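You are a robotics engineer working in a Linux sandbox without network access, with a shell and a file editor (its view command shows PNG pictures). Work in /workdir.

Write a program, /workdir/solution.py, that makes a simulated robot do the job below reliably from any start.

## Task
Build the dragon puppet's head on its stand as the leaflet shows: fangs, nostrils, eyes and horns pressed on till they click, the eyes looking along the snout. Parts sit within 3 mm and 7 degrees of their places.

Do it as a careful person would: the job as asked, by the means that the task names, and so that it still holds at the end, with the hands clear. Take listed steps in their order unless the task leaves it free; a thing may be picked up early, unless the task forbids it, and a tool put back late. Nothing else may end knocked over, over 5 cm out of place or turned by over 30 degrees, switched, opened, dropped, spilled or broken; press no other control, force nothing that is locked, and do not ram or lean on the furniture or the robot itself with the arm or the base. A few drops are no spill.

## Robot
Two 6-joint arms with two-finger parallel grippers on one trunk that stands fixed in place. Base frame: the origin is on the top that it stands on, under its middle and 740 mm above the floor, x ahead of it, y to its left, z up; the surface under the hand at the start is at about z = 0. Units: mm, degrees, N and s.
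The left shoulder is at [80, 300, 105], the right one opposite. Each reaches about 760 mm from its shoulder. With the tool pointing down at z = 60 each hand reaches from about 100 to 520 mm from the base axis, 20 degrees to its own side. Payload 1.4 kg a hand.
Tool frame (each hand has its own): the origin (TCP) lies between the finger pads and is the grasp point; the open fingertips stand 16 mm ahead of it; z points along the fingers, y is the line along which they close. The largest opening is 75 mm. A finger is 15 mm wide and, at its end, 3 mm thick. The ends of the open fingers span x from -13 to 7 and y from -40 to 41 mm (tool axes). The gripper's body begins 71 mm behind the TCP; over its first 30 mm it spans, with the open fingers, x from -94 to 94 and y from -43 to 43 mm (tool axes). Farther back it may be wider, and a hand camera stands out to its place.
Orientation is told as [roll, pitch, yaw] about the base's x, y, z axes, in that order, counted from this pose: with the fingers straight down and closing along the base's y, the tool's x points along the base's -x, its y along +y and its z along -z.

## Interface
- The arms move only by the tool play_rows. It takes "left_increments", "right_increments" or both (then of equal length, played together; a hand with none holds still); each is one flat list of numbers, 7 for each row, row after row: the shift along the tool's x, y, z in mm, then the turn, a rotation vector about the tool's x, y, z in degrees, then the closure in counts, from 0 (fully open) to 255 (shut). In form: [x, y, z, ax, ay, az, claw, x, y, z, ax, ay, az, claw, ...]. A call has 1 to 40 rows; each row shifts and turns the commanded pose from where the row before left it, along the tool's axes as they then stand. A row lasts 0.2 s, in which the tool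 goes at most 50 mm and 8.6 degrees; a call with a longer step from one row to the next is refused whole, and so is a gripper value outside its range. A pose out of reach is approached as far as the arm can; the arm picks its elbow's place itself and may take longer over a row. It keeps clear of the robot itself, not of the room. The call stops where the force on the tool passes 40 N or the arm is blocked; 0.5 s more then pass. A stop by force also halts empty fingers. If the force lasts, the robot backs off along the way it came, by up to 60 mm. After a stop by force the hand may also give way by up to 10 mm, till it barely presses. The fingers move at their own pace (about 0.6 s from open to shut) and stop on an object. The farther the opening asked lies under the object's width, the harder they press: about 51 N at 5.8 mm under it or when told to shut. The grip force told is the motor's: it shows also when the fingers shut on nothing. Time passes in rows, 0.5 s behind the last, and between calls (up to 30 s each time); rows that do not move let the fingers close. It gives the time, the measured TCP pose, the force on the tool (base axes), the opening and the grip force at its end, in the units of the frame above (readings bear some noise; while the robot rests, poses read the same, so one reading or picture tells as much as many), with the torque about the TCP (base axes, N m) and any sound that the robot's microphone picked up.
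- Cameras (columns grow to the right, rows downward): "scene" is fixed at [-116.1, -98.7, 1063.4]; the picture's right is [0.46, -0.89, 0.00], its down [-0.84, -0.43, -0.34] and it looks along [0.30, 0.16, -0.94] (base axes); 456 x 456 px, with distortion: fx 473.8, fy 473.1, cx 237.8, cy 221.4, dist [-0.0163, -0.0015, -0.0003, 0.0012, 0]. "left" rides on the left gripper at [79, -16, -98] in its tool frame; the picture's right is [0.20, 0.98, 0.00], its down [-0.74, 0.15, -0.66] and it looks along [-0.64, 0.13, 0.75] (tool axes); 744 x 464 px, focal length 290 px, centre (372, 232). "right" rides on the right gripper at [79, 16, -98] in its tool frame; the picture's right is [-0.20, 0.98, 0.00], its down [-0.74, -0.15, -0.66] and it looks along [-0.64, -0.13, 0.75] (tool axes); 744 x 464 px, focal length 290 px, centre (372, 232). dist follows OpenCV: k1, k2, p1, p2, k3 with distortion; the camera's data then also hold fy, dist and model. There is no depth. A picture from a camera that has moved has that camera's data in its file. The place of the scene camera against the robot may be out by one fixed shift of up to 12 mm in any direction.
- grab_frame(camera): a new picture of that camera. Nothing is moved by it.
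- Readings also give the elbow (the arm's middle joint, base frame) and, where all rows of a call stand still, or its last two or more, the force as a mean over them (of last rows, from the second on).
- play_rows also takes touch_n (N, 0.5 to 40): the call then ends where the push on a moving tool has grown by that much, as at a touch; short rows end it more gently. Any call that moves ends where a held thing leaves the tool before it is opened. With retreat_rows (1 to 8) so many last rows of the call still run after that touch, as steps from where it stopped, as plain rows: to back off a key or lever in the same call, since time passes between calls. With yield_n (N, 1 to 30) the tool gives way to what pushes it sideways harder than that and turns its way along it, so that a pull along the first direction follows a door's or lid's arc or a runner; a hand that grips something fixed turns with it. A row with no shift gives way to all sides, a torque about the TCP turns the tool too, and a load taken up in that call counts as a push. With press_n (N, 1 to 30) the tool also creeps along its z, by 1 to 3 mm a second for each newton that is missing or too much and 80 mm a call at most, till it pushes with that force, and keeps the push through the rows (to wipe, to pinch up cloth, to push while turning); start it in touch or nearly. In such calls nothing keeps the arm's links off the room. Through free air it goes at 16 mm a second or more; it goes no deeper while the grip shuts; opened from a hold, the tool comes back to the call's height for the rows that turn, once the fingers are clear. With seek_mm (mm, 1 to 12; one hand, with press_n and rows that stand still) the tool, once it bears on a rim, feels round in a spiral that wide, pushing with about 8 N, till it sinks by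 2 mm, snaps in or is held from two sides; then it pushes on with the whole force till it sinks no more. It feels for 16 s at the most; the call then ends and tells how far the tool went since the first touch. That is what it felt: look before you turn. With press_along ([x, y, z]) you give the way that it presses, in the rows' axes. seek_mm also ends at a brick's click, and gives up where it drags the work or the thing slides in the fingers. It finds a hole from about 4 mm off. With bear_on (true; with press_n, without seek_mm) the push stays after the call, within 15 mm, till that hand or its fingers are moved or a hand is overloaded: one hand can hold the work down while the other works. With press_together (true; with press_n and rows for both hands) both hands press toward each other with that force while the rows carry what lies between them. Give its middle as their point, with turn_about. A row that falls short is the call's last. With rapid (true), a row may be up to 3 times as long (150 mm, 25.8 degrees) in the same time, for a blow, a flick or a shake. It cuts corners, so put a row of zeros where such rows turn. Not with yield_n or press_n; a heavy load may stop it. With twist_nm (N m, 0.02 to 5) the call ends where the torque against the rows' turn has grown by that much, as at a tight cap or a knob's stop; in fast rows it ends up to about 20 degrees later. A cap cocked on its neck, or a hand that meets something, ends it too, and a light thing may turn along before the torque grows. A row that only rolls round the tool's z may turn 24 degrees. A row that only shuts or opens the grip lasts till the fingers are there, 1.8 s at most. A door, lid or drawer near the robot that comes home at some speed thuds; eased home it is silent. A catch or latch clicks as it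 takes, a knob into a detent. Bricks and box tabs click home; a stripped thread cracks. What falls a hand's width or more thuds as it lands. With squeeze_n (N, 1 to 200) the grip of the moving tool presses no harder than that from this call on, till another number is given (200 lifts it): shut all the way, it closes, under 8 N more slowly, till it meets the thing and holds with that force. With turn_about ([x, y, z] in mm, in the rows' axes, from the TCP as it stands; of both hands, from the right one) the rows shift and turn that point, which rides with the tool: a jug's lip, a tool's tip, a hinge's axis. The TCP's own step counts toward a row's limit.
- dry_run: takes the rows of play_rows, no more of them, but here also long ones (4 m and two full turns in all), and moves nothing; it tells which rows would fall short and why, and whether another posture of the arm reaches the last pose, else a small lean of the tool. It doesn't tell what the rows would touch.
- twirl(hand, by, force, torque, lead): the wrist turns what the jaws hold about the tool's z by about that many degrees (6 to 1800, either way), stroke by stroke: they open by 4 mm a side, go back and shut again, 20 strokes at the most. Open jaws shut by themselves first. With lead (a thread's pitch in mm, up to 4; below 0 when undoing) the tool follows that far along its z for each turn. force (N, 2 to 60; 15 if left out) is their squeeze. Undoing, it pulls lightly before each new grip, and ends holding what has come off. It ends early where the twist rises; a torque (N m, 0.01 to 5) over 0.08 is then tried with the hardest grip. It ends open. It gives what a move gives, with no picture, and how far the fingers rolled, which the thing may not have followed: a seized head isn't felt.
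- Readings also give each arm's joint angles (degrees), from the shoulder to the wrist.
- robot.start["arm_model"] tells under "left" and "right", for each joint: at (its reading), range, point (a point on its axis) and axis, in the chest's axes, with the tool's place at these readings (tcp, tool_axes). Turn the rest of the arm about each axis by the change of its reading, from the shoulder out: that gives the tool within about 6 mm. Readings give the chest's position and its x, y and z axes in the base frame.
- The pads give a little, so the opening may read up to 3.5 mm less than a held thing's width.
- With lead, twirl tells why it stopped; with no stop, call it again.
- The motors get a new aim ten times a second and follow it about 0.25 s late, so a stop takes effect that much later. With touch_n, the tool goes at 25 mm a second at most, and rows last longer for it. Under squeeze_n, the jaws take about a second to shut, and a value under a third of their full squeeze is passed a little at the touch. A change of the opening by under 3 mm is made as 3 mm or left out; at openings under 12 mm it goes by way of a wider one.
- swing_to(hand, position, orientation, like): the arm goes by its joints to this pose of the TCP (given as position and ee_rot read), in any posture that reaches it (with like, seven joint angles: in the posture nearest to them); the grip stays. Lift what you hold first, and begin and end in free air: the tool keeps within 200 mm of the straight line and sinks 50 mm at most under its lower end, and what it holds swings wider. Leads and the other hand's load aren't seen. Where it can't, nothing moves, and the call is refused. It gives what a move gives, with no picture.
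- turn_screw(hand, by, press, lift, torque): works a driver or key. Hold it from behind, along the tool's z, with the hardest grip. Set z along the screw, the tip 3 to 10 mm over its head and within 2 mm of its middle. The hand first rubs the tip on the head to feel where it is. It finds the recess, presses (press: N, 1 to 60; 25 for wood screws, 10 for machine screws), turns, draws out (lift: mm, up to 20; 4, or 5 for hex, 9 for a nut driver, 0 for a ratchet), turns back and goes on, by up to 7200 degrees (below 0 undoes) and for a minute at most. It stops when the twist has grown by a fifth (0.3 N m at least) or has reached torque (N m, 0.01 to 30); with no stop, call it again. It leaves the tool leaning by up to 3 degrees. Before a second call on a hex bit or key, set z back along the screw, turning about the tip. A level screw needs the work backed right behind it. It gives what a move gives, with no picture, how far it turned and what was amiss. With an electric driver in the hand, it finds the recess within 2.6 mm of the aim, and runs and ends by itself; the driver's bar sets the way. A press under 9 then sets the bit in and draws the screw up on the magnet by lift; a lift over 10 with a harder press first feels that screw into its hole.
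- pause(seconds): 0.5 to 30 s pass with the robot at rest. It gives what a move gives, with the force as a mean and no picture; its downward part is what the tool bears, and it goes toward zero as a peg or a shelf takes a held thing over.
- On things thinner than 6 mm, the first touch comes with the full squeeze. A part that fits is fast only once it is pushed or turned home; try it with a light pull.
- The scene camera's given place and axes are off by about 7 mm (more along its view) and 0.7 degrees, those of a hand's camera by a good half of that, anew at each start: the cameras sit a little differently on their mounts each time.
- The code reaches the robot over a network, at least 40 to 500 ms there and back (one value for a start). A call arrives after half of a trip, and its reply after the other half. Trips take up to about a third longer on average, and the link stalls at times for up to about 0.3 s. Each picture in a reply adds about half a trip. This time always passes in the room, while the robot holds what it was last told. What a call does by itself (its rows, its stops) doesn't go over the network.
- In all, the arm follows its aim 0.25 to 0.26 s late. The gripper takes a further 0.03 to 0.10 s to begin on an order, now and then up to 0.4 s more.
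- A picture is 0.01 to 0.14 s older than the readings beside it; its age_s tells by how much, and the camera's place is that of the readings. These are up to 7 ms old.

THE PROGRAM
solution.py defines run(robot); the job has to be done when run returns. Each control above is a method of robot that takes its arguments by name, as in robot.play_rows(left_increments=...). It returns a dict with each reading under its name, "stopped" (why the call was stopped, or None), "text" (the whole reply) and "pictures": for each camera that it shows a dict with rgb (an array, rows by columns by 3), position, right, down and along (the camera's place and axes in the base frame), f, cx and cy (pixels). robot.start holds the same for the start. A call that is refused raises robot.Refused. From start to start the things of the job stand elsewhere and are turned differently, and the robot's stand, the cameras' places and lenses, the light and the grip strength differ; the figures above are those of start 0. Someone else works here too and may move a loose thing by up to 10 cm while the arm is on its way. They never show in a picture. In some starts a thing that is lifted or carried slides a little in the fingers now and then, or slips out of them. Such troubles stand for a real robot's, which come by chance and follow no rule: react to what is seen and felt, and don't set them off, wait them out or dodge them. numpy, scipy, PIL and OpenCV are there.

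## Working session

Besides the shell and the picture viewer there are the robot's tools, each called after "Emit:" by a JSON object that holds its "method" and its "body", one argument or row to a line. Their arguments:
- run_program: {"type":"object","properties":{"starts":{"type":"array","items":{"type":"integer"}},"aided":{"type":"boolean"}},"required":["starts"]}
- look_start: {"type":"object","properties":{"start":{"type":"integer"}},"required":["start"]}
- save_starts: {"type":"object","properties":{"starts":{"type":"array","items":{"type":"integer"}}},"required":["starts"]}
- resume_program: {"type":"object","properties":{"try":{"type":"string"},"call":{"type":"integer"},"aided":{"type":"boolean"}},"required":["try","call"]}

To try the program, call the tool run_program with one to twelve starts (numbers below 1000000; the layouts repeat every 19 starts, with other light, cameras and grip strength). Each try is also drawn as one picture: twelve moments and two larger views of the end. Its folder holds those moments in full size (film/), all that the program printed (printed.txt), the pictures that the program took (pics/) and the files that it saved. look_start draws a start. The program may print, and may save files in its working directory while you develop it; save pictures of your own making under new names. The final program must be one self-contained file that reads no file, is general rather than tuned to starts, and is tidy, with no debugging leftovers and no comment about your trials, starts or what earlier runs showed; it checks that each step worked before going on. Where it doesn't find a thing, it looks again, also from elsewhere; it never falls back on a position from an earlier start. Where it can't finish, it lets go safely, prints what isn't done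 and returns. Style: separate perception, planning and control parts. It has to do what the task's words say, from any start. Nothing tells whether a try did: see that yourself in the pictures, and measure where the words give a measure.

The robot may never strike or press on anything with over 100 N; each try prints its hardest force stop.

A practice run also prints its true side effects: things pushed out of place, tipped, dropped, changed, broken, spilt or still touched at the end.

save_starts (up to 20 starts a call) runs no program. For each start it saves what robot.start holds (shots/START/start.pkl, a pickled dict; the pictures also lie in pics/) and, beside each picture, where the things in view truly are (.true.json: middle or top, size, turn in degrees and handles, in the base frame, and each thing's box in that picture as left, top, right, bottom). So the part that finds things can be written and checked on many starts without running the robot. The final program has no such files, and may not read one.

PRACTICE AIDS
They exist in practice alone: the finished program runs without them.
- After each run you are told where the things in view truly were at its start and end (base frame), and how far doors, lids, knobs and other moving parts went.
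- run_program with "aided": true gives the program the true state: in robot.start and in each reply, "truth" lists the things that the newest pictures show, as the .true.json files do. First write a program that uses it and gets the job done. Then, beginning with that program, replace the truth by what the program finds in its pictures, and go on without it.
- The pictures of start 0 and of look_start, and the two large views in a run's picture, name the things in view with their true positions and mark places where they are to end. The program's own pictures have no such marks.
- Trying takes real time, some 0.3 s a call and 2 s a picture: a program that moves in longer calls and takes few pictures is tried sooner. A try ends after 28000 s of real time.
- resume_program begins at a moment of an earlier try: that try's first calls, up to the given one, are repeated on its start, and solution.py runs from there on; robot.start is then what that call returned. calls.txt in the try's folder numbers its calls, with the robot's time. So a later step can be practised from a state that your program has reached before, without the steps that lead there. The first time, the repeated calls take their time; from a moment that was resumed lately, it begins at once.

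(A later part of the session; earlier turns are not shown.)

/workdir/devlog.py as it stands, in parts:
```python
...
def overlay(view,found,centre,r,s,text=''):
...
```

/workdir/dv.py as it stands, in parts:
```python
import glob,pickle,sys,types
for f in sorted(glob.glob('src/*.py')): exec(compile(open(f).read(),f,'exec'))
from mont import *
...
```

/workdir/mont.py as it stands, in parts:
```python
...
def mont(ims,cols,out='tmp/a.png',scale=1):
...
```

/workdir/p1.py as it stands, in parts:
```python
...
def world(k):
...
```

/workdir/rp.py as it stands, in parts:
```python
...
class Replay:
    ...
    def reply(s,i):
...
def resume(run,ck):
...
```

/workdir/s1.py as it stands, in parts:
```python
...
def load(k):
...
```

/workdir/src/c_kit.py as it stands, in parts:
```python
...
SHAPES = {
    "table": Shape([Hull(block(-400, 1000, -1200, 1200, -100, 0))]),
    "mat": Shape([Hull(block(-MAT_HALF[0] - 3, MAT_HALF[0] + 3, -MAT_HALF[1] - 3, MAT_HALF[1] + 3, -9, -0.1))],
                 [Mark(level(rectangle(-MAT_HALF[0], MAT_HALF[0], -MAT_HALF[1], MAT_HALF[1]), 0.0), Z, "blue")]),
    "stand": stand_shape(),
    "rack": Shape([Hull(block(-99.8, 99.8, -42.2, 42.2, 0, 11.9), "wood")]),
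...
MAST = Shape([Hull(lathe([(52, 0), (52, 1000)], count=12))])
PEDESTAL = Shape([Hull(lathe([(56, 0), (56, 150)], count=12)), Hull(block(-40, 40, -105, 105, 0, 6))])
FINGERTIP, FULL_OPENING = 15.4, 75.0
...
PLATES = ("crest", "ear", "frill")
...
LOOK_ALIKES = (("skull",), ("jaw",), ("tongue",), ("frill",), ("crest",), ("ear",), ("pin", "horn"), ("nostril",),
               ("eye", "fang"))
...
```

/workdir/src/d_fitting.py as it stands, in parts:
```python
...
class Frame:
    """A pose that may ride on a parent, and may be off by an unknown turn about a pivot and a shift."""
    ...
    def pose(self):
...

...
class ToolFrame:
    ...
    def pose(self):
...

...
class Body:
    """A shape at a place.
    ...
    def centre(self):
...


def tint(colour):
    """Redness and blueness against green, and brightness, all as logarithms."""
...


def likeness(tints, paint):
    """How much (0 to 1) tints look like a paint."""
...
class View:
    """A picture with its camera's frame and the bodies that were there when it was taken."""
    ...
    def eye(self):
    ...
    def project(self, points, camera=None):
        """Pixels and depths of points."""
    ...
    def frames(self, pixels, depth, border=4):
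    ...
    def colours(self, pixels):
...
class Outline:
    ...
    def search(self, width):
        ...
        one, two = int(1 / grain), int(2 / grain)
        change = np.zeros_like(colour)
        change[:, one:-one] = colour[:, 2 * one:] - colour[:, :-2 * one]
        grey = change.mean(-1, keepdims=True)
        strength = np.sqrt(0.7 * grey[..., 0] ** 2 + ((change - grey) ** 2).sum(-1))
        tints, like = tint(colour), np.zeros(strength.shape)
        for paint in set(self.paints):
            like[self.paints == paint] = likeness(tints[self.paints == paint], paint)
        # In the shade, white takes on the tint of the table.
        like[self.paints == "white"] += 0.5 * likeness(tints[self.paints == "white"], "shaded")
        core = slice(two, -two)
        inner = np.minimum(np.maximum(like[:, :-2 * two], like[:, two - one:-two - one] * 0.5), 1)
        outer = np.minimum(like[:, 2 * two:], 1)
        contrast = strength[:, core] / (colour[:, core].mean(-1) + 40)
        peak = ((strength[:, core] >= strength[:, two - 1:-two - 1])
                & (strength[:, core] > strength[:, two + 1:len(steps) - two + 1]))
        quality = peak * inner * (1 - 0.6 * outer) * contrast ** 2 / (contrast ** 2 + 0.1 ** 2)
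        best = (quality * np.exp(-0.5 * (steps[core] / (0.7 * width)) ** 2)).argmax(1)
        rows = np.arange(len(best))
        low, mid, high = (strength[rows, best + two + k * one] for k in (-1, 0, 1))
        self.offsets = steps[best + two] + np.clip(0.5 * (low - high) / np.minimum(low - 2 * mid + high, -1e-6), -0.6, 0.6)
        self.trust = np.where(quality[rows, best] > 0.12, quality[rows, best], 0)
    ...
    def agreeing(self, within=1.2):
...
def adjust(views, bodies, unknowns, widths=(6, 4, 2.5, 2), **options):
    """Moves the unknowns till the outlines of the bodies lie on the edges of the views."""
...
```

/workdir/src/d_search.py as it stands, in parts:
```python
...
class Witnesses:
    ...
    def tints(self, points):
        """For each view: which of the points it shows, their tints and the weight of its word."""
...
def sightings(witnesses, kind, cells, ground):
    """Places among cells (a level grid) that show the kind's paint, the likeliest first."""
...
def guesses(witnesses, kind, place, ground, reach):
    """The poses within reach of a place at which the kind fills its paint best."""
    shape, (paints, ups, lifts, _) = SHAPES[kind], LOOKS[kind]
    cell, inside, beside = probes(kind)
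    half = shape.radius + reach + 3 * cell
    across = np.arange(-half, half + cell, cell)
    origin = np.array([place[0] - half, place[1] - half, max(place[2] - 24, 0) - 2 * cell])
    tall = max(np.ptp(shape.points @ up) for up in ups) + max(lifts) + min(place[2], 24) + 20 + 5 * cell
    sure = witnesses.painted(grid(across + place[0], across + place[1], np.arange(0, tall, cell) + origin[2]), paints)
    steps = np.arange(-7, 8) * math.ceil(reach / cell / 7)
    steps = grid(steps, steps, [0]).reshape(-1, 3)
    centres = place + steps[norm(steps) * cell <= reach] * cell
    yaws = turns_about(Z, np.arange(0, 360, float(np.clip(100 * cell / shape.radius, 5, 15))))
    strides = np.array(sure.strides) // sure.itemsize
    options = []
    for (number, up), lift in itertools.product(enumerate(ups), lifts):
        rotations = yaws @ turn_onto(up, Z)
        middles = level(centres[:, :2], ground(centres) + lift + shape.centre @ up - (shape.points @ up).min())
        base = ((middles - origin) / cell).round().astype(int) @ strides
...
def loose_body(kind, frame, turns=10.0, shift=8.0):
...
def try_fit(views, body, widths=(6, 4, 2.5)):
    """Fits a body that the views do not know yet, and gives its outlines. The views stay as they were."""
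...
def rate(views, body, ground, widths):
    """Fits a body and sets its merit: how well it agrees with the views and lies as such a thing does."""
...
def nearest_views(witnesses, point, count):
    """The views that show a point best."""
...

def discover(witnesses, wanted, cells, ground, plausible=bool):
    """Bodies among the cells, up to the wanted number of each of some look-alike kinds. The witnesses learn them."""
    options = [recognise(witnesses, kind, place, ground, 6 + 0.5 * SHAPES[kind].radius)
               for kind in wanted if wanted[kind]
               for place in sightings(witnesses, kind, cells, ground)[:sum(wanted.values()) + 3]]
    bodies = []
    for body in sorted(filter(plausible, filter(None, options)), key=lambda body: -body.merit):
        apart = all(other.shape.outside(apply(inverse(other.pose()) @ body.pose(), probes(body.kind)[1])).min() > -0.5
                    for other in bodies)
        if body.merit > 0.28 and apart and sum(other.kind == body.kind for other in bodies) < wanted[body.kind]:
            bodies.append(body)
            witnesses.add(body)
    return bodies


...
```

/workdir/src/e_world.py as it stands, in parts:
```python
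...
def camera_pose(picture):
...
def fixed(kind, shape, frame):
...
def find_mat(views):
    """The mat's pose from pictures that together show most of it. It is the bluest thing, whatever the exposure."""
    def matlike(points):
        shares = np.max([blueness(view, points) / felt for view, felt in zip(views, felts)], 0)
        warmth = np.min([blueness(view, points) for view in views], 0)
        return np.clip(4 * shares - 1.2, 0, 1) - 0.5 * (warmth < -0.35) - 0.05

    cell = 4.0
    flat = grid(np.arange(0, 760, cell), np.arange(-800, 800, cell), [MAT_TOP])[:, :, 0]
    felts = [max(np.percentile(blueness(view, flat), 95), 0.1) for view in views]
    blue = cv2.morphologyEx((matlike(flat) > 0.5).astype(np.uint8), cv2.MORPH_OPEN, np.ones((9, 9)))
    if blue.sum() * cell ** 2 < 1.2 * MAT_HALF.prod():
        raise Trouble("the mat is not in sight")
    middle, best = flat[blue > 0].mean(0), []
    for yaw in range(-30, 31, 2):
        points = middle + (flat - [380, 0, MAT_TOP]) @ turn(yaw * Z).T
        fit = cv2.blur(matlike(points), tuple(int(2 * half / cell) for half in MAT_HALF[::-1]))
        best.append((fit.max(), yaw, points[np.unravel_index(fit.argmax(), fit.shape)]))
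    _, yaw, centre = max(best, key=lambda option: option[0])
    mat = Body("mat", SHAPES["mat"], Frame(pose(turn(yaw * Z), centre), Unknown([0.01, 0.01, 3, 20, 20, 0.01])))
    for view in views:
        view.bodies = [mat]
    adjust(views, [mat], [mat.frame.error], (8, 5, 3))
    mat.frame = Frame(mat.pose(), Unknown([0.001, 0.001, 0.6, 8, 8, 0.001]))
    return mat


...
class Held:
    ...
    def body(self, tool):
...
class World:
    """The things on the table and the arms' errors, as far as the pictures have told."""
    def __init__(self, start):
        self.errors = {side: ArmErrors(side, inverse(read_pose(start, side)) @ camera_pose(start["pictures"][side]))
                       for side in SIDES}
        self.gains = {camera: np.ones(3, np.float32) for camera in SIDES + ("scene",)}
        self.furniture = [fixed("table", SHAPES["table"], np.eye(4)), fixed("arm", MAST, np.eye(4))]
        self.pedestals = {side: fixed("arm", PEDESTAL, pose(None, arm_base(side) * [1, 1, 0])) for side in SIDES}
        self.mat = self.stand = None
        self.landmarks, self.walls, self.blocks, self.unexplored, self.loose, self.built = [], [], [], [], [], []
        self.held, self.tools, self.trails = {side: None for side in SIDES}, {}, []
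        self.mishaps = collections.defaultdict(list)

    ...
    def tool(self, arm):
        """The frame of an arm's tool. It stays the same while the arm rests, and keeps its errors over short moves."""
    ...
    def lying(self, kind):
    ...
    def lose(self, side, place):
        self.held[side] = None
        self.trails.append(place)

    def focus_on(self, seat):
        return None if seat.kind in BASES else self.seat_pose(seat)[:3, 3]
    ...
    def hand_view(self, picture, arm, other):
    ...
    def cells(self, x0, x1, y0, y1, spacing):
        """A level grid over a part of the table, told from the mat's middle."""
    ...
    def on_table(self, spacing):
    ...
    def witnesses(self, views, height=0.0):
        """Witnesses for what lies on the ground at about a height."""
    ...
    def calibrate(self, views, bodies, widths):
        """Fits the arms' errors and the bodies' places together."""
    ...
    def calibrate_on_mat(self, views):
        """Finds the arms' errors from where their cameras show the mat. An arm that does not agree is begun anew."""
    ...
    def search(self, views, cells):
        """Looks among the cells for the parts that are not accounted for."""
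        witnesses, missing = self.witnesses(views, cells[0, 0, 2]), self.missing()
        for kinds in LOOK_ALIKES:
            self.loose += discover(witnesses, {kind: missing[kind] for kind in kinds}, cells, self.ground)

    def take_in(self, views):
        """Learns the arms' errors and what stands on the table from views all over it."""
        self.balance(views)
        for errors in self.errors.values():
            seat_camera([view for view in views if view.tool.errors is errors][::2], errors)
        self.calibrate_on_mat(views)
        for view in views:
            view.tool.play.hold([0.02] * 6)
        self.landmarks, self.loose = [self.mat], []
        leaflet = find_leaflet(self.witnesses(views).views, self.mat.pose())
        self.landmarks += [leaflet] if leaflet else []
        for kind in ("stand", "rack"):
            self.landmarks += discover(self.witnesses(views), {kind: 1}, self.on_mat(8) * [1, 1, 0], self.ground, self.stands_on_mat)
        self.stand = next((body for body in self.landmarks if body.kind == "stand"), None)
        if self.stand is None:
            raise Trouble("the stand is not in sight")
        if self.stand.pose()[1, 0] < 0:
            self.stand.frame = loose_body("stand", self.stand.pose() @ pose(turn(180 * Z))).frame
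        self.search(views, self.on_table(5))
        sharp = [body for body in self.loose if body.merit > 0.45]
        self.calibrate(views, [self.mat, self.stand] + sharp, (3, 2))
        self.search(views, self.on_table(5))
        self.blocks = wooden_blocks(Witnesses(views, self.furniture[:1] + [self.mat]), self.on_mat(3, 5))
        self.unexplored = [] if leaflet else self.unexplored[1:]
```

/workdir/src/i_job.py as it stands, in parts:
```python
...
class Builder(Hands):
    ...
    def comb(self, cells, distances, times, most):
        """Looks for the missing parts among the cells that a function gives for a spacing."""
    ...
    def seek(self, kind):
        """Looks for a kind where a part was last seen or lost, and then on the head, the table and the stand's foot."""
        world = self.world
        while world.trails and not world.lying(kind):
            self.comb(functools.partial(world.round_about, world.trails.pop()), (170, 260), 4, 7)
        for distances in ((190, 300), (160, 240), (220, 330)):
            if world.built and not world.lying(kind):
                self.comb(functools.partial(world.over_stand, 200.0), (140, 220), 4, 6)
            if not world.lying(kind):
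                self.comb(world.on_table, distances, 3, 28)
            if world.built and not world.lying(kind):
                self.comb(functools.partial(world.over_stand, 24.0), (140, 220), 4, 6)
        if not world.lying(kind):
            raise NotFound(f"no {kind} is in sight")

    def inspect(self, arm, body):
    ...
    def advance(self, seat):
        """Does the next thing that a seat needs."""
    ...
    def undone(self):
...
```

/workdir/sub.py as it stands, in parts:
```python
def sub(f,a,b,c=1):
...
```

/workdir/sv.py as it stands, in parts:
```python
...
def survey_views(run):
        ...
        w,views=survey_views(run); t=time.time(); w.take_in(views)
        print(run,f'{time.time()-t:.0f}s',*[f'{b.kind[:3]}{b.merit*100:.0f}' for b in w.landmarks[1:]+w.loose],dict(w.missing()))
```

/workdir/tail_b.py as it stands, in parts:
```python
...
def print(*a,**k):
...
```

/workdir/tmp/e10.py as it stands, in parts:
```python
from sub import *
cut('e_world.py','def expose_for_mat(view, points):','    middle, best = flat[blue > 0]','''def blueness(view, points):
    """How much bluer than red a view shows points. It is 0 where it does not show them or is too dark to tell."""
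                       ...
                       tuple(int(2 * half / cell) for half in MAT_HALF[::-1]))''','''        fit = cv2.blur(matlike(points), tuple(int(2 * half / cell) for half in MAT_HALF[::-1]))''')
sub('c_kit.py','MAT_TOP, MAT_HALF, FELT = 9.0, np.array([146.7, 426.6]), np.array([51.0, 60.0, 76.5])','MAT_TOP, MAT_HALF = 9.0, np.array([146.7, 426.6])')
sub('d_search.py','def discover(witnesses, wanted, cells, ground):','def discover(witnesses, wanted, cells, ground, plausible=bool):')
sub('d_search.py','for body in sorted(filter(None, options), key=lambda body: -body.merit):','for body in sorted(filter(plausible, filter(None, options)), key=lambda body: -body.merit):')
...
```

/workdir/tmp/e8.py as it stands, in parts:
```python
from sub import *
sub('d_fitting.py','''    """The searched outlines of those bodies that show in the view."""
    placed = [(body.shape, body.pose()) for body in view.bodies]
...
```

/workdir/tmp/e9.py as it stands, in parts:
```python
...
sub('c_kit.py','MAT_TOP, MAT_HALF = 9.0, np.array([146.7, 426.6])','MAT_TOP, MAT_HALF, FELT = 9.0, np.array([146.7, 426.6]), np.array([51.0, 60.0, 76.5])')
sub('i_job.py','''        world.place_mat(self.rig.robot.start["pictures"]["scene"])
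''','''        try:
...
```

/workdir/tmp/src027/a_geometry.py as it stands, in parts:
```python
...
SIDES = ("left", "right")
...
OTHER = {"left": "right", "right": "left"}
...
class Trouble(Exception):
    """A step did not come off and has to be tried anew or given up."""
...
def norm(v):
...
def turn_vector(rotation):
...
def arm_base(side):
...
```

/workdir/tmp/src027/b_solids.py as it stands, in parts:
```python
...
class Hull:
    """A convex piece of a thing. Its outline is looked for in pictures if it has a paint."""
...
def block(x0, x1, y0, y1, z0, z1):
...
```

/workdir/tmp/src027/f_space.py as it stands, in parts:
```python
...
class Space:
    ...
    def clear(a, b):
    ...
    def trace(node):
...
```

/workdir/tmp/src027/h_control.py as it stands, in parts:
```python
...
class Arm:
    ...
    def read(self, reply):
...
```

```bash
cd /workdir && export OMP_NUM_THREADS=1 OPENBLAS_NUM_THREADS=1 && cat > crop.py <<'EOF'
"crop.py RUN x y z r calls.. : crops round a (true) point in the pictures at these calls -> tmp/a.png"
import sys; from rp import *
from mont import mont
r=Replay(sys.argv[1]); P=np.array(sys.argv[2:5],float); R=float(sys.argv[5]); out=[]
lo,hi=int(sys.argv[6]),int(sys.argv[7])
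for i in sorted(r.pic):
    if not lo<=i+r.first+1<=hi: continue
    p=list(r.reply(i)['pictures'].values())[0]; v=View(p['rgb'],p['f'],(372,232),Frame(camera_pose(p))); px,d=v.project(P)
    if not v.frames(px,d,5): continue
    k=int(min(v.focal*R/d,230)); c=np.clip(px.round(),k,v.size-k).astype(int); im=cv2.resize(p['rgb'][c[1]-k:c[1]+k,c[0]-k:c[0]+k,::-1],(260,260),interpolation=cv2.INTER_CUBIC)[::-1,::-1].copy()
    cv2.putText(im,f"{i+r.first+1} {r.log[i][1]['camera'][0]} {d:.0f}",(3,12),0,.42,(255,255,255),1); out.append(im)
n=int(sys.argv[8]) if len(sys.argv)>8 else 10
out=[out[i] for i in np.unique(np.linspace(0,len(out)-1,n).astype(int))]; mont(out,min(5,len(out)))
EOF
python3 crop.py 027_start26 179 20 9 35 276 322; grep -v "^CHECK\|found\|aligned\|lowered" runs/027_start26/trace.txt | sed -n '10,17p' | cut -c1-130; python3 lg.py 027_start26 130 300 fang | cut -c1-200 | tail -8
```

```text
REVIEW fang79/1.0
[147] fang left seat 2.4 lean 0 0 w 12.0 26.0 at [263. 206.  10.] to [400. 132.  82.]
[177]   inserted [-0.1 -0.2  1.1] [-0.2  0.   0.1] F [ 0. -1.  3.] 
[180]   pressed [ 0.3 -0.3  0.3] [-0.1 -0.1 -0. ] F [ 1. -1. -0.] ['snap']
     l9@100.9 l10@99.3 l2@101.0
REVIEW fang59/0.0 fang58/0.0
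[191] fang left ground 8.5 lean 13 50 w 12.0 26.0 at [294. 306.  16.] to [285.  47.  12.]
fang: the fang is no longer there
245 fang [231. 294.  15.]y0.0t90 [179.  20.   9.]y-120.0t0 [387. 143.  91.]y-136.0t0 [390. 183. 110.]y165.0t1
247 fang [231. 294.  15.]y0.0t90 [179.  20.   9.]y-120.0t0 [387. 143.  91.]y-136.0t0 [390. 183. 109.]y165.0t1
249 fang [231. 294.  15.]y0.0t90 [179.  20.   9.]y-120.0t0 [387. 143.  91.]y-136.0t0 [386. 184.  98.]y165.0t0
250 fang [231. 294.  15.]y0.0t90 [179.  20.   9.]y-120.0t0 [387. 143.  91.]y-136.0t0 [388. 183. 100.]y165.0t0
253 fang [231. 294.  15.]y0.0t90 [179.  20.   9.]y-120.0t0 [387. 143.  91.]y-136.0t0 [387. 182. 100.]y165.0t0
256 fang [231. 294.  15.]y0.0t90 [179.  20.   9.]y-120.0t0 [387. 143.  91.]y-136.0t0 [387. 182.  92.]y165.0t0
268 fang [231. 294.  15.]y0.0t90 [179.  20.   9.]y-120.0t0 [387. 143.  91.]y-136.0t0 [387. 183.  92.]y165.0t0
270 fang [231. 294.  15.]y0.0t90 [179.  20.   9.]y-120.0t0 [387. 143.  91.]y-136.0t0 [387. 183.  91.]y165.0t0
```

View /workdir/tmp/a.png

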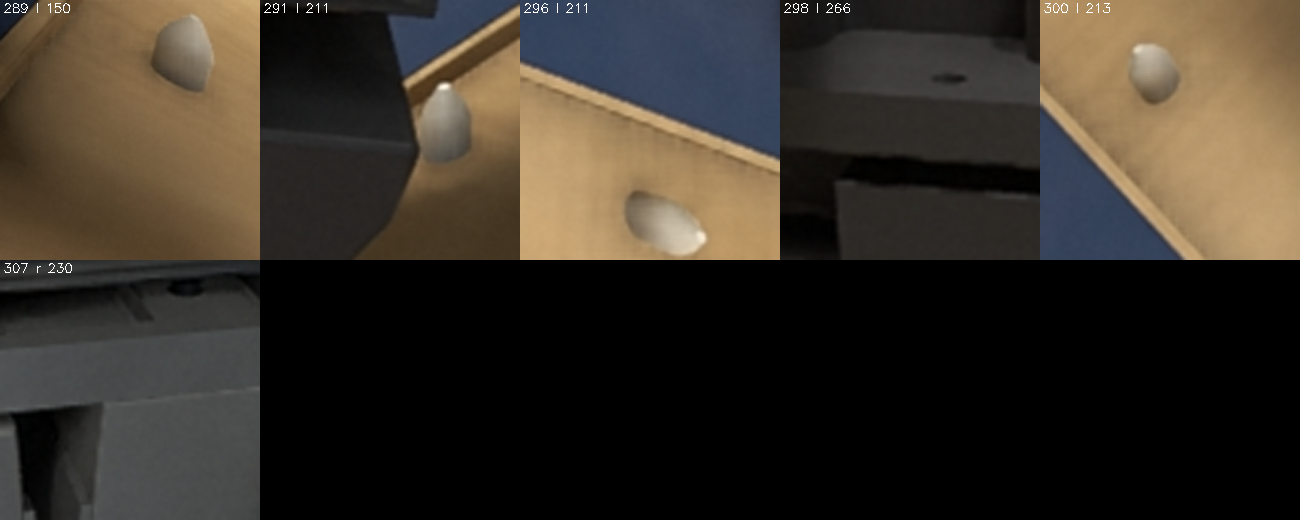

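```bash
cd /workdir && export OMP_NUM_THREADS=1 OPENBLAS_NUM_THREADS=1; ls runs/027_start26/ck_2[789]* runs/027_start26/ck_3[0-5]* | xargs -n1 basename | tr '\n' ' '; cat > tmp/w1.py <<'EOF'
import sys; from rp import *
from mont import mont
b=resume(sys.argv[1],sys.argv[2])[0]; w=b.world; rv=World.review; print(w.gains)
def review(w,body,views):
    print(body.centre().round(),round(body.merit,2)); w.loose.remove(body); wit=w.witnesses(views); same=loose_body(body.kind,body.pose(),8.,4.)
    for v in views: v.bodies.append(same)
    f=adjust(views,[same],[same.frame.error]+[v.tool.play for v in views],(12,8,5,3,2)); out=[]
    for o in f:
        ti,to=(tint(o.view.colours((o.targets+s*2*o.normals)[None]))[0] for s in (-1,1))
        print(len(o.trust),'trust',o.trust.mean().round(2),'ag',o.agreeing().mean().round(2),'in',np.median(ti,0).round(2),'out',np.median(to,0).round(2),'white',likeness(ti,'white').mean().round(2),'sh',likeness(ti,'shaded').mean().round(2),likeness(to,'shaded').mean().round(2))
        out.append(overlay(o.view,f,o.view.project(same.centre())[0],35,300))
    mont(out,len(out)); raise EOFError
World.review=review
try: b.advance(b.undone()[0])
except EOFError: pass
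EOF
PYTHONPATH=.:$PYTHONPATH python3 tmp/w1.py 027_start26 285
```

```text
ck_277_s4.bin ck_287_s4.bin ck_293_s4.bin ck_318_s4.bin ck_327_s4.bin ck_350_s4.bin ck_358_s4.bin Traceback (most recent call last):
  File "/workdir/tmp/w1.py", line 3, in <module>
    b=resume(sys.argv[1],sys.argv[2])[0]; w=b.world; rv=World.review; print(w.gains)
      ~~~~~~^^^^^^^^^^^^^^^^^^^^^^^^^
  File "/workdir/rp.py", line 22, in resume
    r=Replay(run); f=ck if '/' in str(ck) else glob.glob(f'{r.dir}/ck_{ck}_*')[0]; return load_state(open(f,'rb').read(),r)
                                               ~~~~~~~~~~~~~~~~~~~~~~~~~~~~~~~^^^
IndexError: list index out of range
```

```bash
cd /workdir && export OMP_NUM_THREADS=1 OPENBLAS_NUM_THREADS=1 && PYTHONPATH=.:$PYTHONPATH python3 tmp/w1.py 027_start26 287
```

```text
{'left': array([1.02, 0.98, 1.  ], dtype=float32), 'right': array([1.05, 1.  , 0.96], dtype=float32), 'scene': array([1., 1., 1.], dtype=float32)}
```

View /workdir/tmp/a.png

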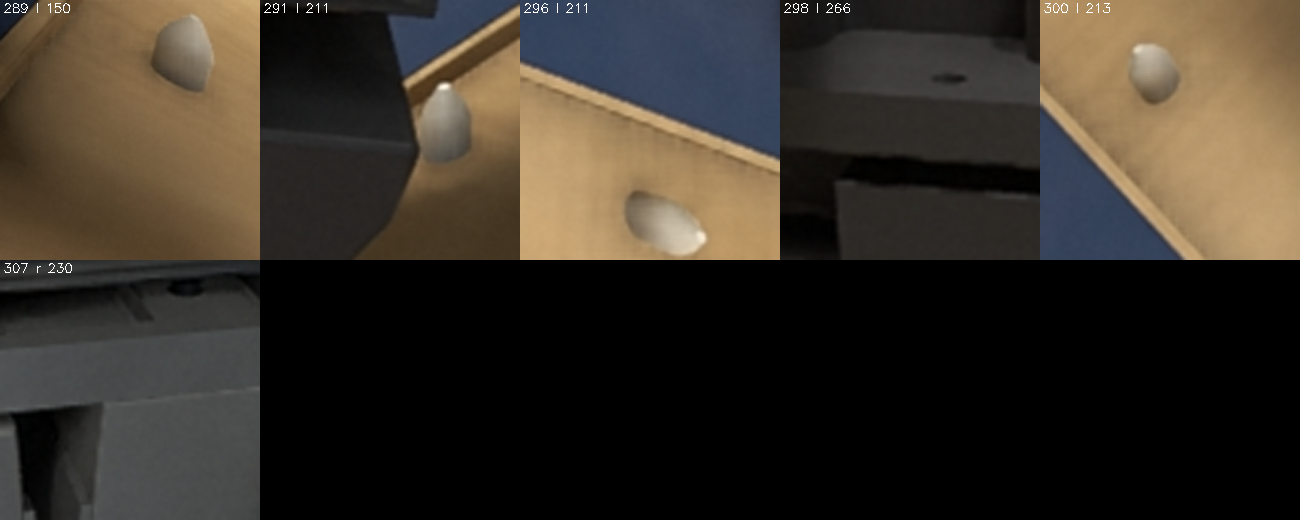

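```bash
cd /workdir && export OMP_NUM_THREADS=1 OPENBLAS_NUM_THREADS=1 && cat >> rp.py <<'EOF'
def before(run,call):
    "the builder at the last checkpoint up to this call"
    f=max((f for f in glob.glob(f'runs/{run}/ck_*') if int(f.split('ck_')[1].split('_')[0])<=call),key=lambda f:int(f.split('ck_')[1].split('_')[0])); return resume(run,f)[0]
def views_in(b,lo,hi):
    "the views of calls lo..hi, from the builder's checkpoint on"
    r=b.rig.robot; out=[]
    for i in range(r.n-r.first,hi-r.first):
        if r.log[i][0]=='play_rows':
            for a in b.arms.values(): a.read(r.log[i][2])
        elif i+r.first+1>=lo:
            s=r.log[i][1]['camera']; out.append(b.world.hand_view(r.reply(i)['pictures'][s],b.arms[s],b.arms[OTHER[s]]))
    r.n=hi; return out
EOF
cat > tmp/w1.py <<'EOF'
import sys; from rp import *
from mont import mont
run,lo,hi=sys.argv[1],int(sys.argv[2]),int(sys.argv[3]); b=before(run,lo); w=b.world; views=views_in(b,lo,hi)
body=min(w.loose,key=lambda x:norm(x.centre()-views[0].tool.pose()[:3,3])+1000*(x.kind!=sys.argv[4]))
print(body.centre().round(),round(body.merit,2)); w.loose.remove(body); wit=w.witnesses(views); same=loose_body(body.kind,body.pose(),8.,4.)
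for v in views: v.bodies.append(same)
f=adjust(views,[same],[same.frame.error]+[v.tool.play for v in views],(12,8,5,3,2)); out=[]
for o in f:
    ti,to=(tint(o.view.colours((o.targets+s*2*o.normals)[None]))[0] for s in (-1,1))
    print(len(o.trust),'trust',o.trust.mean().round(2),'ag',o.agreeing().mean().round(2),'in',np.median(ti,0).round(2),'out',np.median(to,0).round(2),'white',likeness(ti,'white').mean().round(2),'sh',likeness(ti,'shaded').mean().round(2),likeness(to,'shaded').mean().round(2))
    out.append(overlay(o.view,f,o.view.project(same.centre())[0],35,300))
mont(out,len(out))
EOF
PYTHONPATH=.:$PYTHONPATH python3 tmp/w1.py 027_start26 288 293 fang; python3 lg.py 027_start26 287 293 | cut -c1-80
```

```text
[104. 201.   8.] 0.44
32 trust 0.23 ag 0.41 in [ 0.07 -0.02  3.94] out [ 0.12 -0.06  4.14] white 0.78 sh 0.08 0.46
21 trust 0.29 ag 0.52 in [ 0.1  -0.06  3.81] out [ 0.24 -0.3   4.4 ] white 0.64 sh 0.0 0.71
27 trust 0.38 ag 0.44 in [ 0.1  -0.05  4.08] out [ 0.23 -0.31  4.77] white 0.92 sh 0.0 0.63
287 pic l
288 l 38 382mm [ 74.3 167.6  52.8] o 26.5 F [-0. -0.  0.]   
289 pic l
290 l 38 219mm [114.1 156.2  51.4] o 26.5 F [-1.  0. -0.]   
291 pic l
292 l 27 147mm [136.6 184.2  43.1] o 26.5 F [1. 0. 1.]   
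293 pic l
```

View /workdir/tmp/a.png

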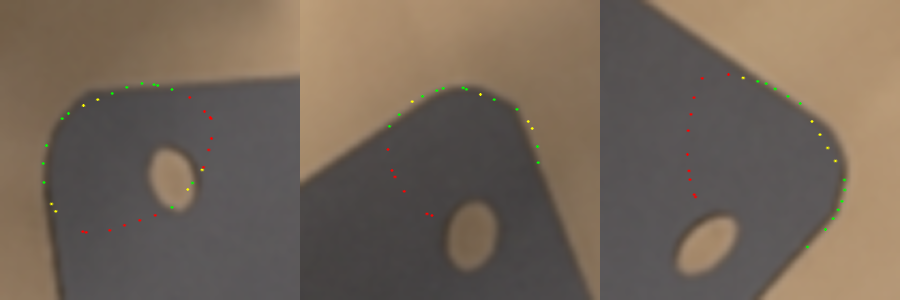

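```bash
cd /workdir && export OMP_NUM_THREADS=1 OPENBLAS_NUM_THREADS=1 && python3 - <<'EOF'
from rp import *
for c in (50,318,350,381,420,460,520,600,700):
    w=before('027_start26',c).world; print(c,[(x.centre().round().astype(int).tolist(),round(float(x.merit),2)) for x in w.lying('fang')],[t[:2].round().astype(int).tolist() for t in w.trails])
print([(p.pose()[:3,3].round()) for p in w.pedestals.values()],[e.footing.value.round() for e in w.errors.values()])
EOF
```

```text
50 [([264, 206, 19], 0.81), ([302, 312, 16], 0.71), ([227, 320, 16], 0.63), ([104, 201, 8], 0.44)] []
318 [([104, 248, 4], 0.34)] [[302, 311], [103, 199]]
350 [([103, 237, 9], 0.29)] [[302, 311], [103, 199], [102, 200]]
381 [] [[302, 311], [103, 199], [102, 200], [103, 237]]
420 [] [[302, 311], [103, 199], [102, 200], [103, 201], [103, 201]]
460 [] [[302, 311], [103, 199], [102, 200], [103, 201], [103, 201]]
520 [] [[302, 311], [103, 199], [102, 200], [99, 200]]
600 [] [[302, 311], [103, 199], [102, 200], [103, 201], [105, 248], [101, 201]]
700 [] [[302, 311], [103, 199], [102, 200], [103, 201], [105, 248], [104, 262], [103, 200]]
[array([ 60., 300.,   0.]), array([  60., -300.,    0.])] [array([-0., -1., -0., 20., -6., -1.]), array([-0., -1., -0., 24., -9., -4.])]
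```

```bash
cd /workdir && export OMP_NUM_THREADS=1 OPENBLAS_NUM_THREADS=1 && cat > tmp/e11.py <<'EOF'
from sub import *
sub('e_world.py','''        self.furniture = [fixed("table", SHAPES["table"], np.eye(4)), fixed("arm", MAST, np.eye(4))]
        self.pedestals = {side: fixed("arm", PEDESTAL, pose(None, arm_base(side) * [1, 1, 0])) for side in SIDES}
''','''        self.furniture = [fixed("table", SHAPES["table"], np.eye(4)), fixed("arm", MAST, np.eye(4))]
        self.pedestals = {side: Body("arm", PEDESTAL, Frame(pose(None, arm_base(side) * [1, 1, 0]), parent=errors.ground))
                          for side, errors in self.errors.items()}
''')
sub('c_kit.py','Hull(block(-40, 40, -105, 105, 0, 6))','Hull(block(-46, 46, -111, 111, -6, 9))')
sub('e_world.py','''        self.held, self.tools, self.trails = {side: None for side in SIDES}, {}, []''','''        self.held, self.tools, self.trails, self.mirages = {side: None for side in SIDES}, {}, [], []''')
sub('e_world.py','''            self.trails.append(place)
            raise Trouble(f"the {body.kind} is not where it was")''','''            self.trails.append(place)
            self.mirages.append(place)
            raise Trouble(f"the {body.kind} is not where it was")''')
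sub('e_world.py','''        """Looks among the cells for the parts that are not accounted for."""
        witnesses, missing = self.witnesses(views, cells[0, 0, 2]), self.missing()
        for kinds in LOOK_ALIKES:
            self.loose += discover(witnesses, {kind: missing[kind] for kind in kinds}, cells, self.ground)
''','''        """Looks among the cells for the parts that are not accounted for. Where a near look found nothing, it asks more."""
        def plausible(body):
            return body.merit > 0.5 or all(norm((body.centre() - place)[:2]) > 14 for place in self.mirages)

        witnesses, missing = self.witnesses(views, cells[0, 0, 2]), self.missing()
        for kinds in LOOK_ALIKES:
            self.loose += discover(witnesses, {kind: missing[kind] for kind in kinds}, cells, self.ground, plausible)
''')
sub('d_search.py','def discover(witnesses, wanted, cells, ground, plausible=bool):','def discover(witnesses, wanted, cells, ground, plausible):')
sub('i_job.py','''                self.comb(functools.partial(world.over_stand, 24.0), (140, 220), 4, 6)
''','''                self.comb(functools.partial(world.over_stand, 24.0), (140, 220), 4, 6)
            if not world.lying(kind):
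                world.mirages.clear()
''')
sub('d_fitting.py','''        # In the shade, white takes on the tint of the table.
        like[self.paints == "white"] += 0.5 * likeness(tints[self.paints == "white"], "shaded")
        core = slice(two, -two)
        inner = np.minimum(np.maximum(like[:, :-2 * two], like[:, two - one:-two - one] * 0.5), 1)
        outer = np.minimum(like[:, 2 * two:], 1)
''','''        core, outer = slice(two, -two), like[:, 2 * two:].copy()
        # In the shade, white takes on the tint of the table.
        like[self.paints == "white"] += 0.35 * likeness(tints[self.paints == "white"], "shaded")
        inner = np.minimum(np.maximum(like[:, :-2 * two], like[:, two - one:-two - one] * 0.5), 1)
''')
sub('e_world.py','''        self.calibrate_on_mat(views)
''','''        self.calibrate_on_mat(views)
        self.furniture[1].frame.nominal = pose(None, np.mean([errors.footing.value[3:] for errors in self.errors.values()], 0))
''')
sub('./sv.py',"print(run,f'{time.time()-t:.0f}s',*[f'{b.kind[:3]}{b.merit*100:.0f}' for b in w.landmarks[1:]+w.loose],dict(w.missing()))","print(run,*[f'{b.kind[:3]}{b.merit*100:.0f}'+(str(b.centre()[:2].round().astype(int).tolist()).replace(' ','') if b.merit<.5 and b.kind!='leaflet' else '') for b in w.landmarks[1:]+w.loose if b.merit<.55 or b.kind in('eye','fang')],dict(w.missing()),flush=True)")
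EOF
PYTHONPATH=.:$PYTHONPATH python3 tmp/e11.py; (timeout 560 python3 sv.py 027_start21 027_start26 027_start19 027_start22 027_start23 027_start24 > tmp/o1.txt 2>&1 &) ; timeout 560 python3 sv.py 027_start25 027_start28 027_start30 027_start33 027_start37 025_start13; sleep 10; cat tmp/o1.txt
```

```text
027_start25 hor55 pin52 nos54 fan82 fan79 eye63 fan61 fan60 eye45[135,-200] {}
027_start28 rac55 nos47[191,-80] fan83 fan76 fan74 fan64 eye62 eye41[144,-187] {}
027_start30 fan79 fan77 fan77 eye69 fan68 eye63 fri33[468,-192] {}
027_start33 fan91 fan84 fan81 eye65 fan61 eye55 {'frill': 1}
027_start37 fan88 fan82 fan75 fan64 eye61 eye49[275,-367] {}
025_start13 nos43[114,-183] fan80 fan78 fan76 eye65 fan51 eye44[160,-204] {}
027_start21 fan86 fan81 fan77 fan59 eye50[218,-288] eye42[110,-87] {}
027_start26 rac52 fan83 fan70 fan68 eye66 fan44[191,12] eye32[101,-172] {}
027_start19 nos46[146,-190] fan71 fan69 eye66 fan65 fan61 eye49[352,-370] {}
027_start22 fri48[462,-187] nos48[135,-237] fan78 fan71 fan64 fan62 eye56 eye43[131,-182] {}
027_start23 lea40 fan83 fan80 fan74 fan73 eye62 eye43[98,-33] {}
```

```bash
cd /workdir && export OMP_NUM_THREADS=1 OPENBLAS_NUM_THREADS=1; grep -c "" /dev/null; for k in 19 21 22 23 24 25 26 28 30 33 37; do echo -n "$k $(sed -n '2,3p' runs/027_start$k/trace.txt | tr -d '\n ' | sed 's/missing//g') $(grep 'REVIEW frill' runs/027_start$k/trace.txt | head -1 | cut -c8-); "; done; cat > tmp/f1.py <<'EOF'
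import sys; from sv import *
from mont import mont
w,views=survey_views(sys.argv[1]); w.take_in(views); w.loose=[b for b in w.loose if b.kind!='frill']; wit=w.witnesses(views)
S=sightings(wit,'frill',w.on_table(5),w.ground); print([s.round() for s in S]); out=[]
for fr in guesses(wit,'frill',S[0],w.ground,40):
    b=loose_body('frill',fr); vs=nearest_views(wit,b.centre(),7); c0=b.centre().round(); rate(vs,b,w.ground,np.geomspace(7,2.5,3)); print(c0,turn_vector(fr).round(),b.centre().round(),turn_vector(b.pose()).round(),round(b.merit,2))
    if not out:
        f=try_fit(vs,b,(2.5,)); out=[overlay(v,f,v.project(b.centre())[0],80,260) for v in vs[:5]]
mont(out,5)
EOF
echo; PYTHONPATH=.:$PYTHONPATH python3 tmp/f1.py 027_start33
```

```text
0
19 {}{} frill73/1.0; 21 {}{} frill66/1.0; 22 {}{} frill61/1.0 frill18/1.0; 23 {}{} frill68/1.0; 24 {'horn':1}{'horn':1} frill69/1.0; 25 {}{} frill73/1.0; 26 {}{} ; 28 {'frill':1}{} frill76/1.0; 30 {}{} frill73/1.0; 33 {}{} frill75/1.0; 37 {}{} frill61/1.0 frill22/1.0; 
[array([ 475., -310.,   16.]), array([ 459., -259.,   21.]), array([ 575., -242.,    0.]), array([ 526., -294.,    0.])]
[ 459. -302.   46.] [ -0.  -0. -90.] [ 463. -301.   46.] [  0.   0. -90.] 0.63
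[ 475. -310.   23.] [-64.  77. -77.] [ 469. -308.   30.] [-76.  79. -75.] 0.16
[ 475. -318.   23.] [-89. -16.  16.] [ 471. -315.   29.] [-92.  -4.  16.] 0.02
[ 459. -285.   55.] [ -0.  -0. -90.] [ 460. -286.   53.] [  1.  -5. -93.] 0.19
```

View /workdir/tmp/a.png

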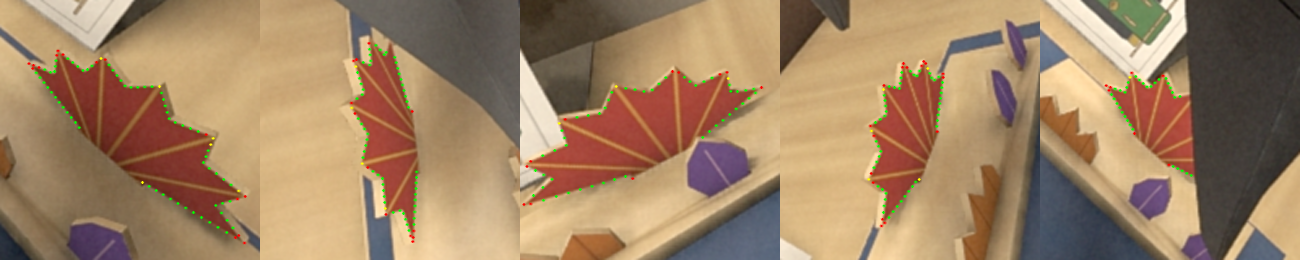

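```bash
cd /workdir && export OMP_NUM_THREADS=1 OPENBLAS_NUM_THREADS=1 && cat > tmp/e12.py <<'EOF'
from sub import *
sub('d_search.py','''    steps = np.arange(-7, 8) * math.ceil(reach / cell / 7)
''','''    count = 15 if kind in PLATES else 7
    steps = np.arange(-count, count + 1) * math.ceil(reach / cell / count)
''')
sub('e_world.py','''        sharp = [body for body in self.loose if body.merit > 0.45]
        self.calibrate(views, [self.mat, self.stand] + sharp, (3, 2))
''','''        self.loose = [body for body in self.loose if body.merit > 0.5]
        self.calibrate(views, [self.mat, self.stand] + self.loose, (3, 2))
''')
EOF
PYTHONPATH=.:$PYTHONPATH python3 tmp/e12.py; (timeout 560 python3 sv.py 027_start33 027_start30 027_start22 027_start28 027_start24 > tmp/o1.txt 2>&1 &); cat > seg.py <<'EOF'
"seg.py RUN kind [n] : the trace of one kind's steps"
import sys,re
L=open(f'runs/{sys.argv[1]}/trace.txt').read().split('\n'); k=sys.argv[2]; on=False
for l in L:
    m=re.match(r'\[\d+\] ([a-z]+) (left|right) ',l)
    if m: on=m[1]==k
    if on and not l.startswith('REVIEW'): print(re.sub(r' +',' ',l).replace('[ ','[').replace('. ',' ').replace('.]',']')[:125])
EOF
python3 seg.py 027_start30 pin; python3 lg.py 027_start30 480 760 stand | cut -c1-100
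```

```text
[499] pin right ground 5.3 lean 26 23 w 15.8 29.8 at [334 -83 12] to [256 -202 12]
[526] pin right seat 1.9 lean 0 84 w 15.8 29.8 at [255 -202 12] to [390 -11 92]
[540] pin right ground 4.0 lean 5 22 w 15.8 29.8 at [254 -206 48] to [215 -160 11]
[553] pin right seat 1.9 lean 1 84 w 15.8 29.8 at [216 -160 13] to [390 -11 92]
[567] pin right ground 3.8 lean 1 6 w 15.8 29.8 at [215 -160 41] to [258 -201 12]
[582] pin right seat 1.9 lean 0 84 w 15.8 29.8 at [257 -197 12] to [390 -11 92]
[597] pin right ground 4.0 lean 2 21 w 15.8 29.8 at [256 -200 47] to [219 -173 11]
[613] pin right seat 1.9 lean 0 84 w 15.8 29.8 at [223 -175 13] to [390 -11 92]
[630] found [0.44 0.26] [-0 2.8 0.7 0.1 0.2 0 ]
[637] aligned [0 -0.3 48.9] [-0.1 -0.8 -0.4] F [1 -0 1] 
[640] wiggled [0.9 0.9 43 ] [0.3 -0.8 0 ] F [-1 0 -0] 
[649] lowered [0.4 1.1 1.4] [0.7 -0.9 -0.2] F [-1 -1 0] 
[651] inserted [1.4 -0.2 3.6] [0.1 -1.2 -0.3] F [-1 -1 0] 
CHECK pin 0.58 [-0.6 -0 -0.3 -0 3.6 -0.4] 3.7 [0 -0.3 0.6 -0.7 0.2 0.1]
[655] pin right seat 1.9 lean 89 89 w 15.8 29.8 at [388 -11 92] to [392 -11 92]
[673] pressed [-1.9 -0.2 2 ] [-1.4 0.7 -0.1] F [1 -0 -0] 
 r2@89.4 r8@89.0 r6@89.1 r1@88.9
CHECK pin 0.55 [-0.6 0.1 -1.1 2.3 2.9 -0.1] 4.3 [-0.3 -0.4 1.7 -1.3 -1.9 -0.1]
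[677] pin left seat 2.0 lean 91 91 w 15.8 29.8 at [392 -11 91] to [395 -11 91]
[694] pressed [-1.4 0.5 2.3] [-0.4 -0.3 0 ] F [0 -0 1] 
 l2@86.8 l6@86.8 l1@86.4
CHECK pin 0.56 [-0.1 -0.1 0.9 -2.4 2.1 -0.3] 3.7 [0.1 0.2 2.3 -1.5 -2.2 -1.2]
[698] pin right seat 2.6 lean 90 90 w 15.8 29.8 at [395 -11 91] to [397 -11 91]
[713] pressed [0.7 0.2 0.5] [-0.8 -0.4 -0.5] F [0 1 0] 
 r3@88.2 r4@88.6 r1@89.0
CHECK pin 0.54 [-0.7 0.2 0.8 -2.1 1 0.7] 2.8 [-0.1 -0.8 2 1 -1.2 -0.9]
```

```bash
cd /workdir && export OMP_NUM_THREADS=1 OPENBLAS_NUM_THREADS=1 && cat > tr.py <<'EOF'
"tr.py RUN lo hi kind.. : the truth of some kinds, one line for each change"
import sys; from lg import *
log,first=load(sys.argv[1]); lo,hi=int(sys.argv[2]),int(sys.argv[3]); kinds=sys.argv[4:]; st={}; last=None
for i,(name,k,r) in enumerate(log,first+1):
    if not lo<=i<=hi: continue
    T=r.get('truth') or []; T=T['things'] if isinstance(T,dict) else T
    for kind in kinds:
        s=' '.join(f"{','.join(str(int(c)) for c in t['centre'])}y{t.get('yaw',t.get('turn')):.0f}t{t.get('tilt')}" for t in T if kind in t['name'])
        if s: st[kind]=s
    line=' | '.join(st.get(k,'-') for k in kinds)
    if line!=last: print(i,line); last=line
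EOF
python3 tr.py 027_start30 526 541 pin;  python3 tr.py 027_start30 636 716 pin jaw skull; cat tmp/o1.txt; for k in 19 21 22 23 24 25 26 28 33 37; do echo "== $k $(python3 seg.py 027_start$k pin | grep -E 'lowered|inserted|CHECK|pressed|wiggled|pin:' | awk '{ if ($1=="CHECK") printf "C%s ", $8; else if ($1=="pin:") printf "! "; else printf "%s%s ", substr($2,1,1), $5 }')"; done
```

```text
526 244,-170,15y-157t19
538 245,-170,16y-155t24
539 245,-170,37y-155t24
541 248,-158,31y108t38
636 310,-7,93y-87t54 | 370,87,83y-90t0 | 371,91,117y-91t0
638 313,-6,92y-87t54 | 370,87,83y-90t0 | 371,91,117y-90t0
639 315,-8,92y-91t54 | 370,87,83y-90t0 | 371,91,117y-90t0
641 321,-8,92y-91t54 | 370,87,83y-90t0 | 371,91,117y-90t0
642 325,-8,91y-91t54 | 370,87,83y-90t0 | 371,91,117y-90t0
643 330,-8,92y-91t54 | 370,87,83y-90t0 | 371,91,117y-90t0
644 334,-8,92y-91t54 | 370,87,83y-90t0 | 371,91,117y-90t0
645 339,-8,92y-91t54 | 370,87,83y-90t0 | 371,91,117y-90t0
646 342,-8,92y-91t54 | 370,87,83y-90t0 | 371,90,117y-90t0
647 347,-8,92y-91t54 | 370,87,83y-90t0 | 371,90,117y-90t0
648 352,-8,92y-91t54 | 370,87,83y-90t0 | 371,90,117y-90t0
649 356,-8,92y-91t54 | 370,87,83y-90t0 | 371,90,117y-90t0
652 356,-8,92y-88t60 | 370,87,83y-90t0 | 371,90,117y-90t0
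669 357,-8,92y-90t58 | 370,87,83y-90t0 | 371,90,117y-90t0
670 360,-8,92y-89t58 | 370,87,83y-90t0 | 371,90,117y-90t0
671 361,-8,92y-89t58 | 370,87,83y-90t0 | 371,90,117y-90t0
672 368,-10,92y-88t57 | 374,85,83y-87t1 | 375,89,117y-87t1
673 359,-10,92y-88t57 | 374,86,83y-88t0 | 375,89,117y-88t0
674 359,-10,92y-86t60 | 374,86,83y-88t0 | 375,89,117y-88t0
691 359,-10,92y-89t59 | 374,86,83y-88t0 | 375,89,117y-88t0
692 365,-9,92y-89t59 | 375,86,83y-88t0 | 375,90,117y-88t0
693 368,-9,92y-88t58 | 374,86,83y-87t0 | 375,90,117y-87t0
694 362,-10,92y-88t58 | 374,86,83y-87t0 | 375,90,117y-88t0
695 362,-10,92y-86t60 | 374,86,83y-87t0 | 375,90,117y-88t0
710 362,-10,92y-85t59 | 374,86,83y-87t0 | 375,90,117y-87t0
711 364,-10,92y-85t59 | 374,86,83y-87t0 | 375,90,117y-87t0
712 368,-11,92y-86t59 | 374,85,83y-87t0 | 375,89,117y-87t0
713 365,-10,92y-87t58 | 374,85,83y-87t0 | 375,89,117y-87t0
714 365,-11,92y-85t60 | 374,85,83y-87t0 | 375,89,117y-87t0
== 19 w47.4] l46.4] w48.3] l47 w47.8] l47.6] ! w48.6] l45.9] w47.8] l46.5] w49.8] l47.2] ! ! w44.9] l0.5] i0.5] C1.2 
== 21 w45.7] l45.7] w46.5] l46.1] l2 i1.7] C1.8 
== 22 l-1 i0.2] C0 
== 23 l-0.8] i2 C0.7 
== 24 w38.3] l1.6] i3.9] C3.7 p6.3] C1.5 C4 p-1.2] C2.8 p1.5] C1.1 C0.9 ! C-0.2 
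== 25 l-0.9] i-0.1] C0.1 
== 26 ! w20.5] w13.9] l0.4] i0.6] C1.2 
== 28 w42 l-0.8] i-0.1] C0.1 
== 33 l-1.3] i-0.5] C-0.1 
== 37 l-1.2] i0.3] C0.7 
```

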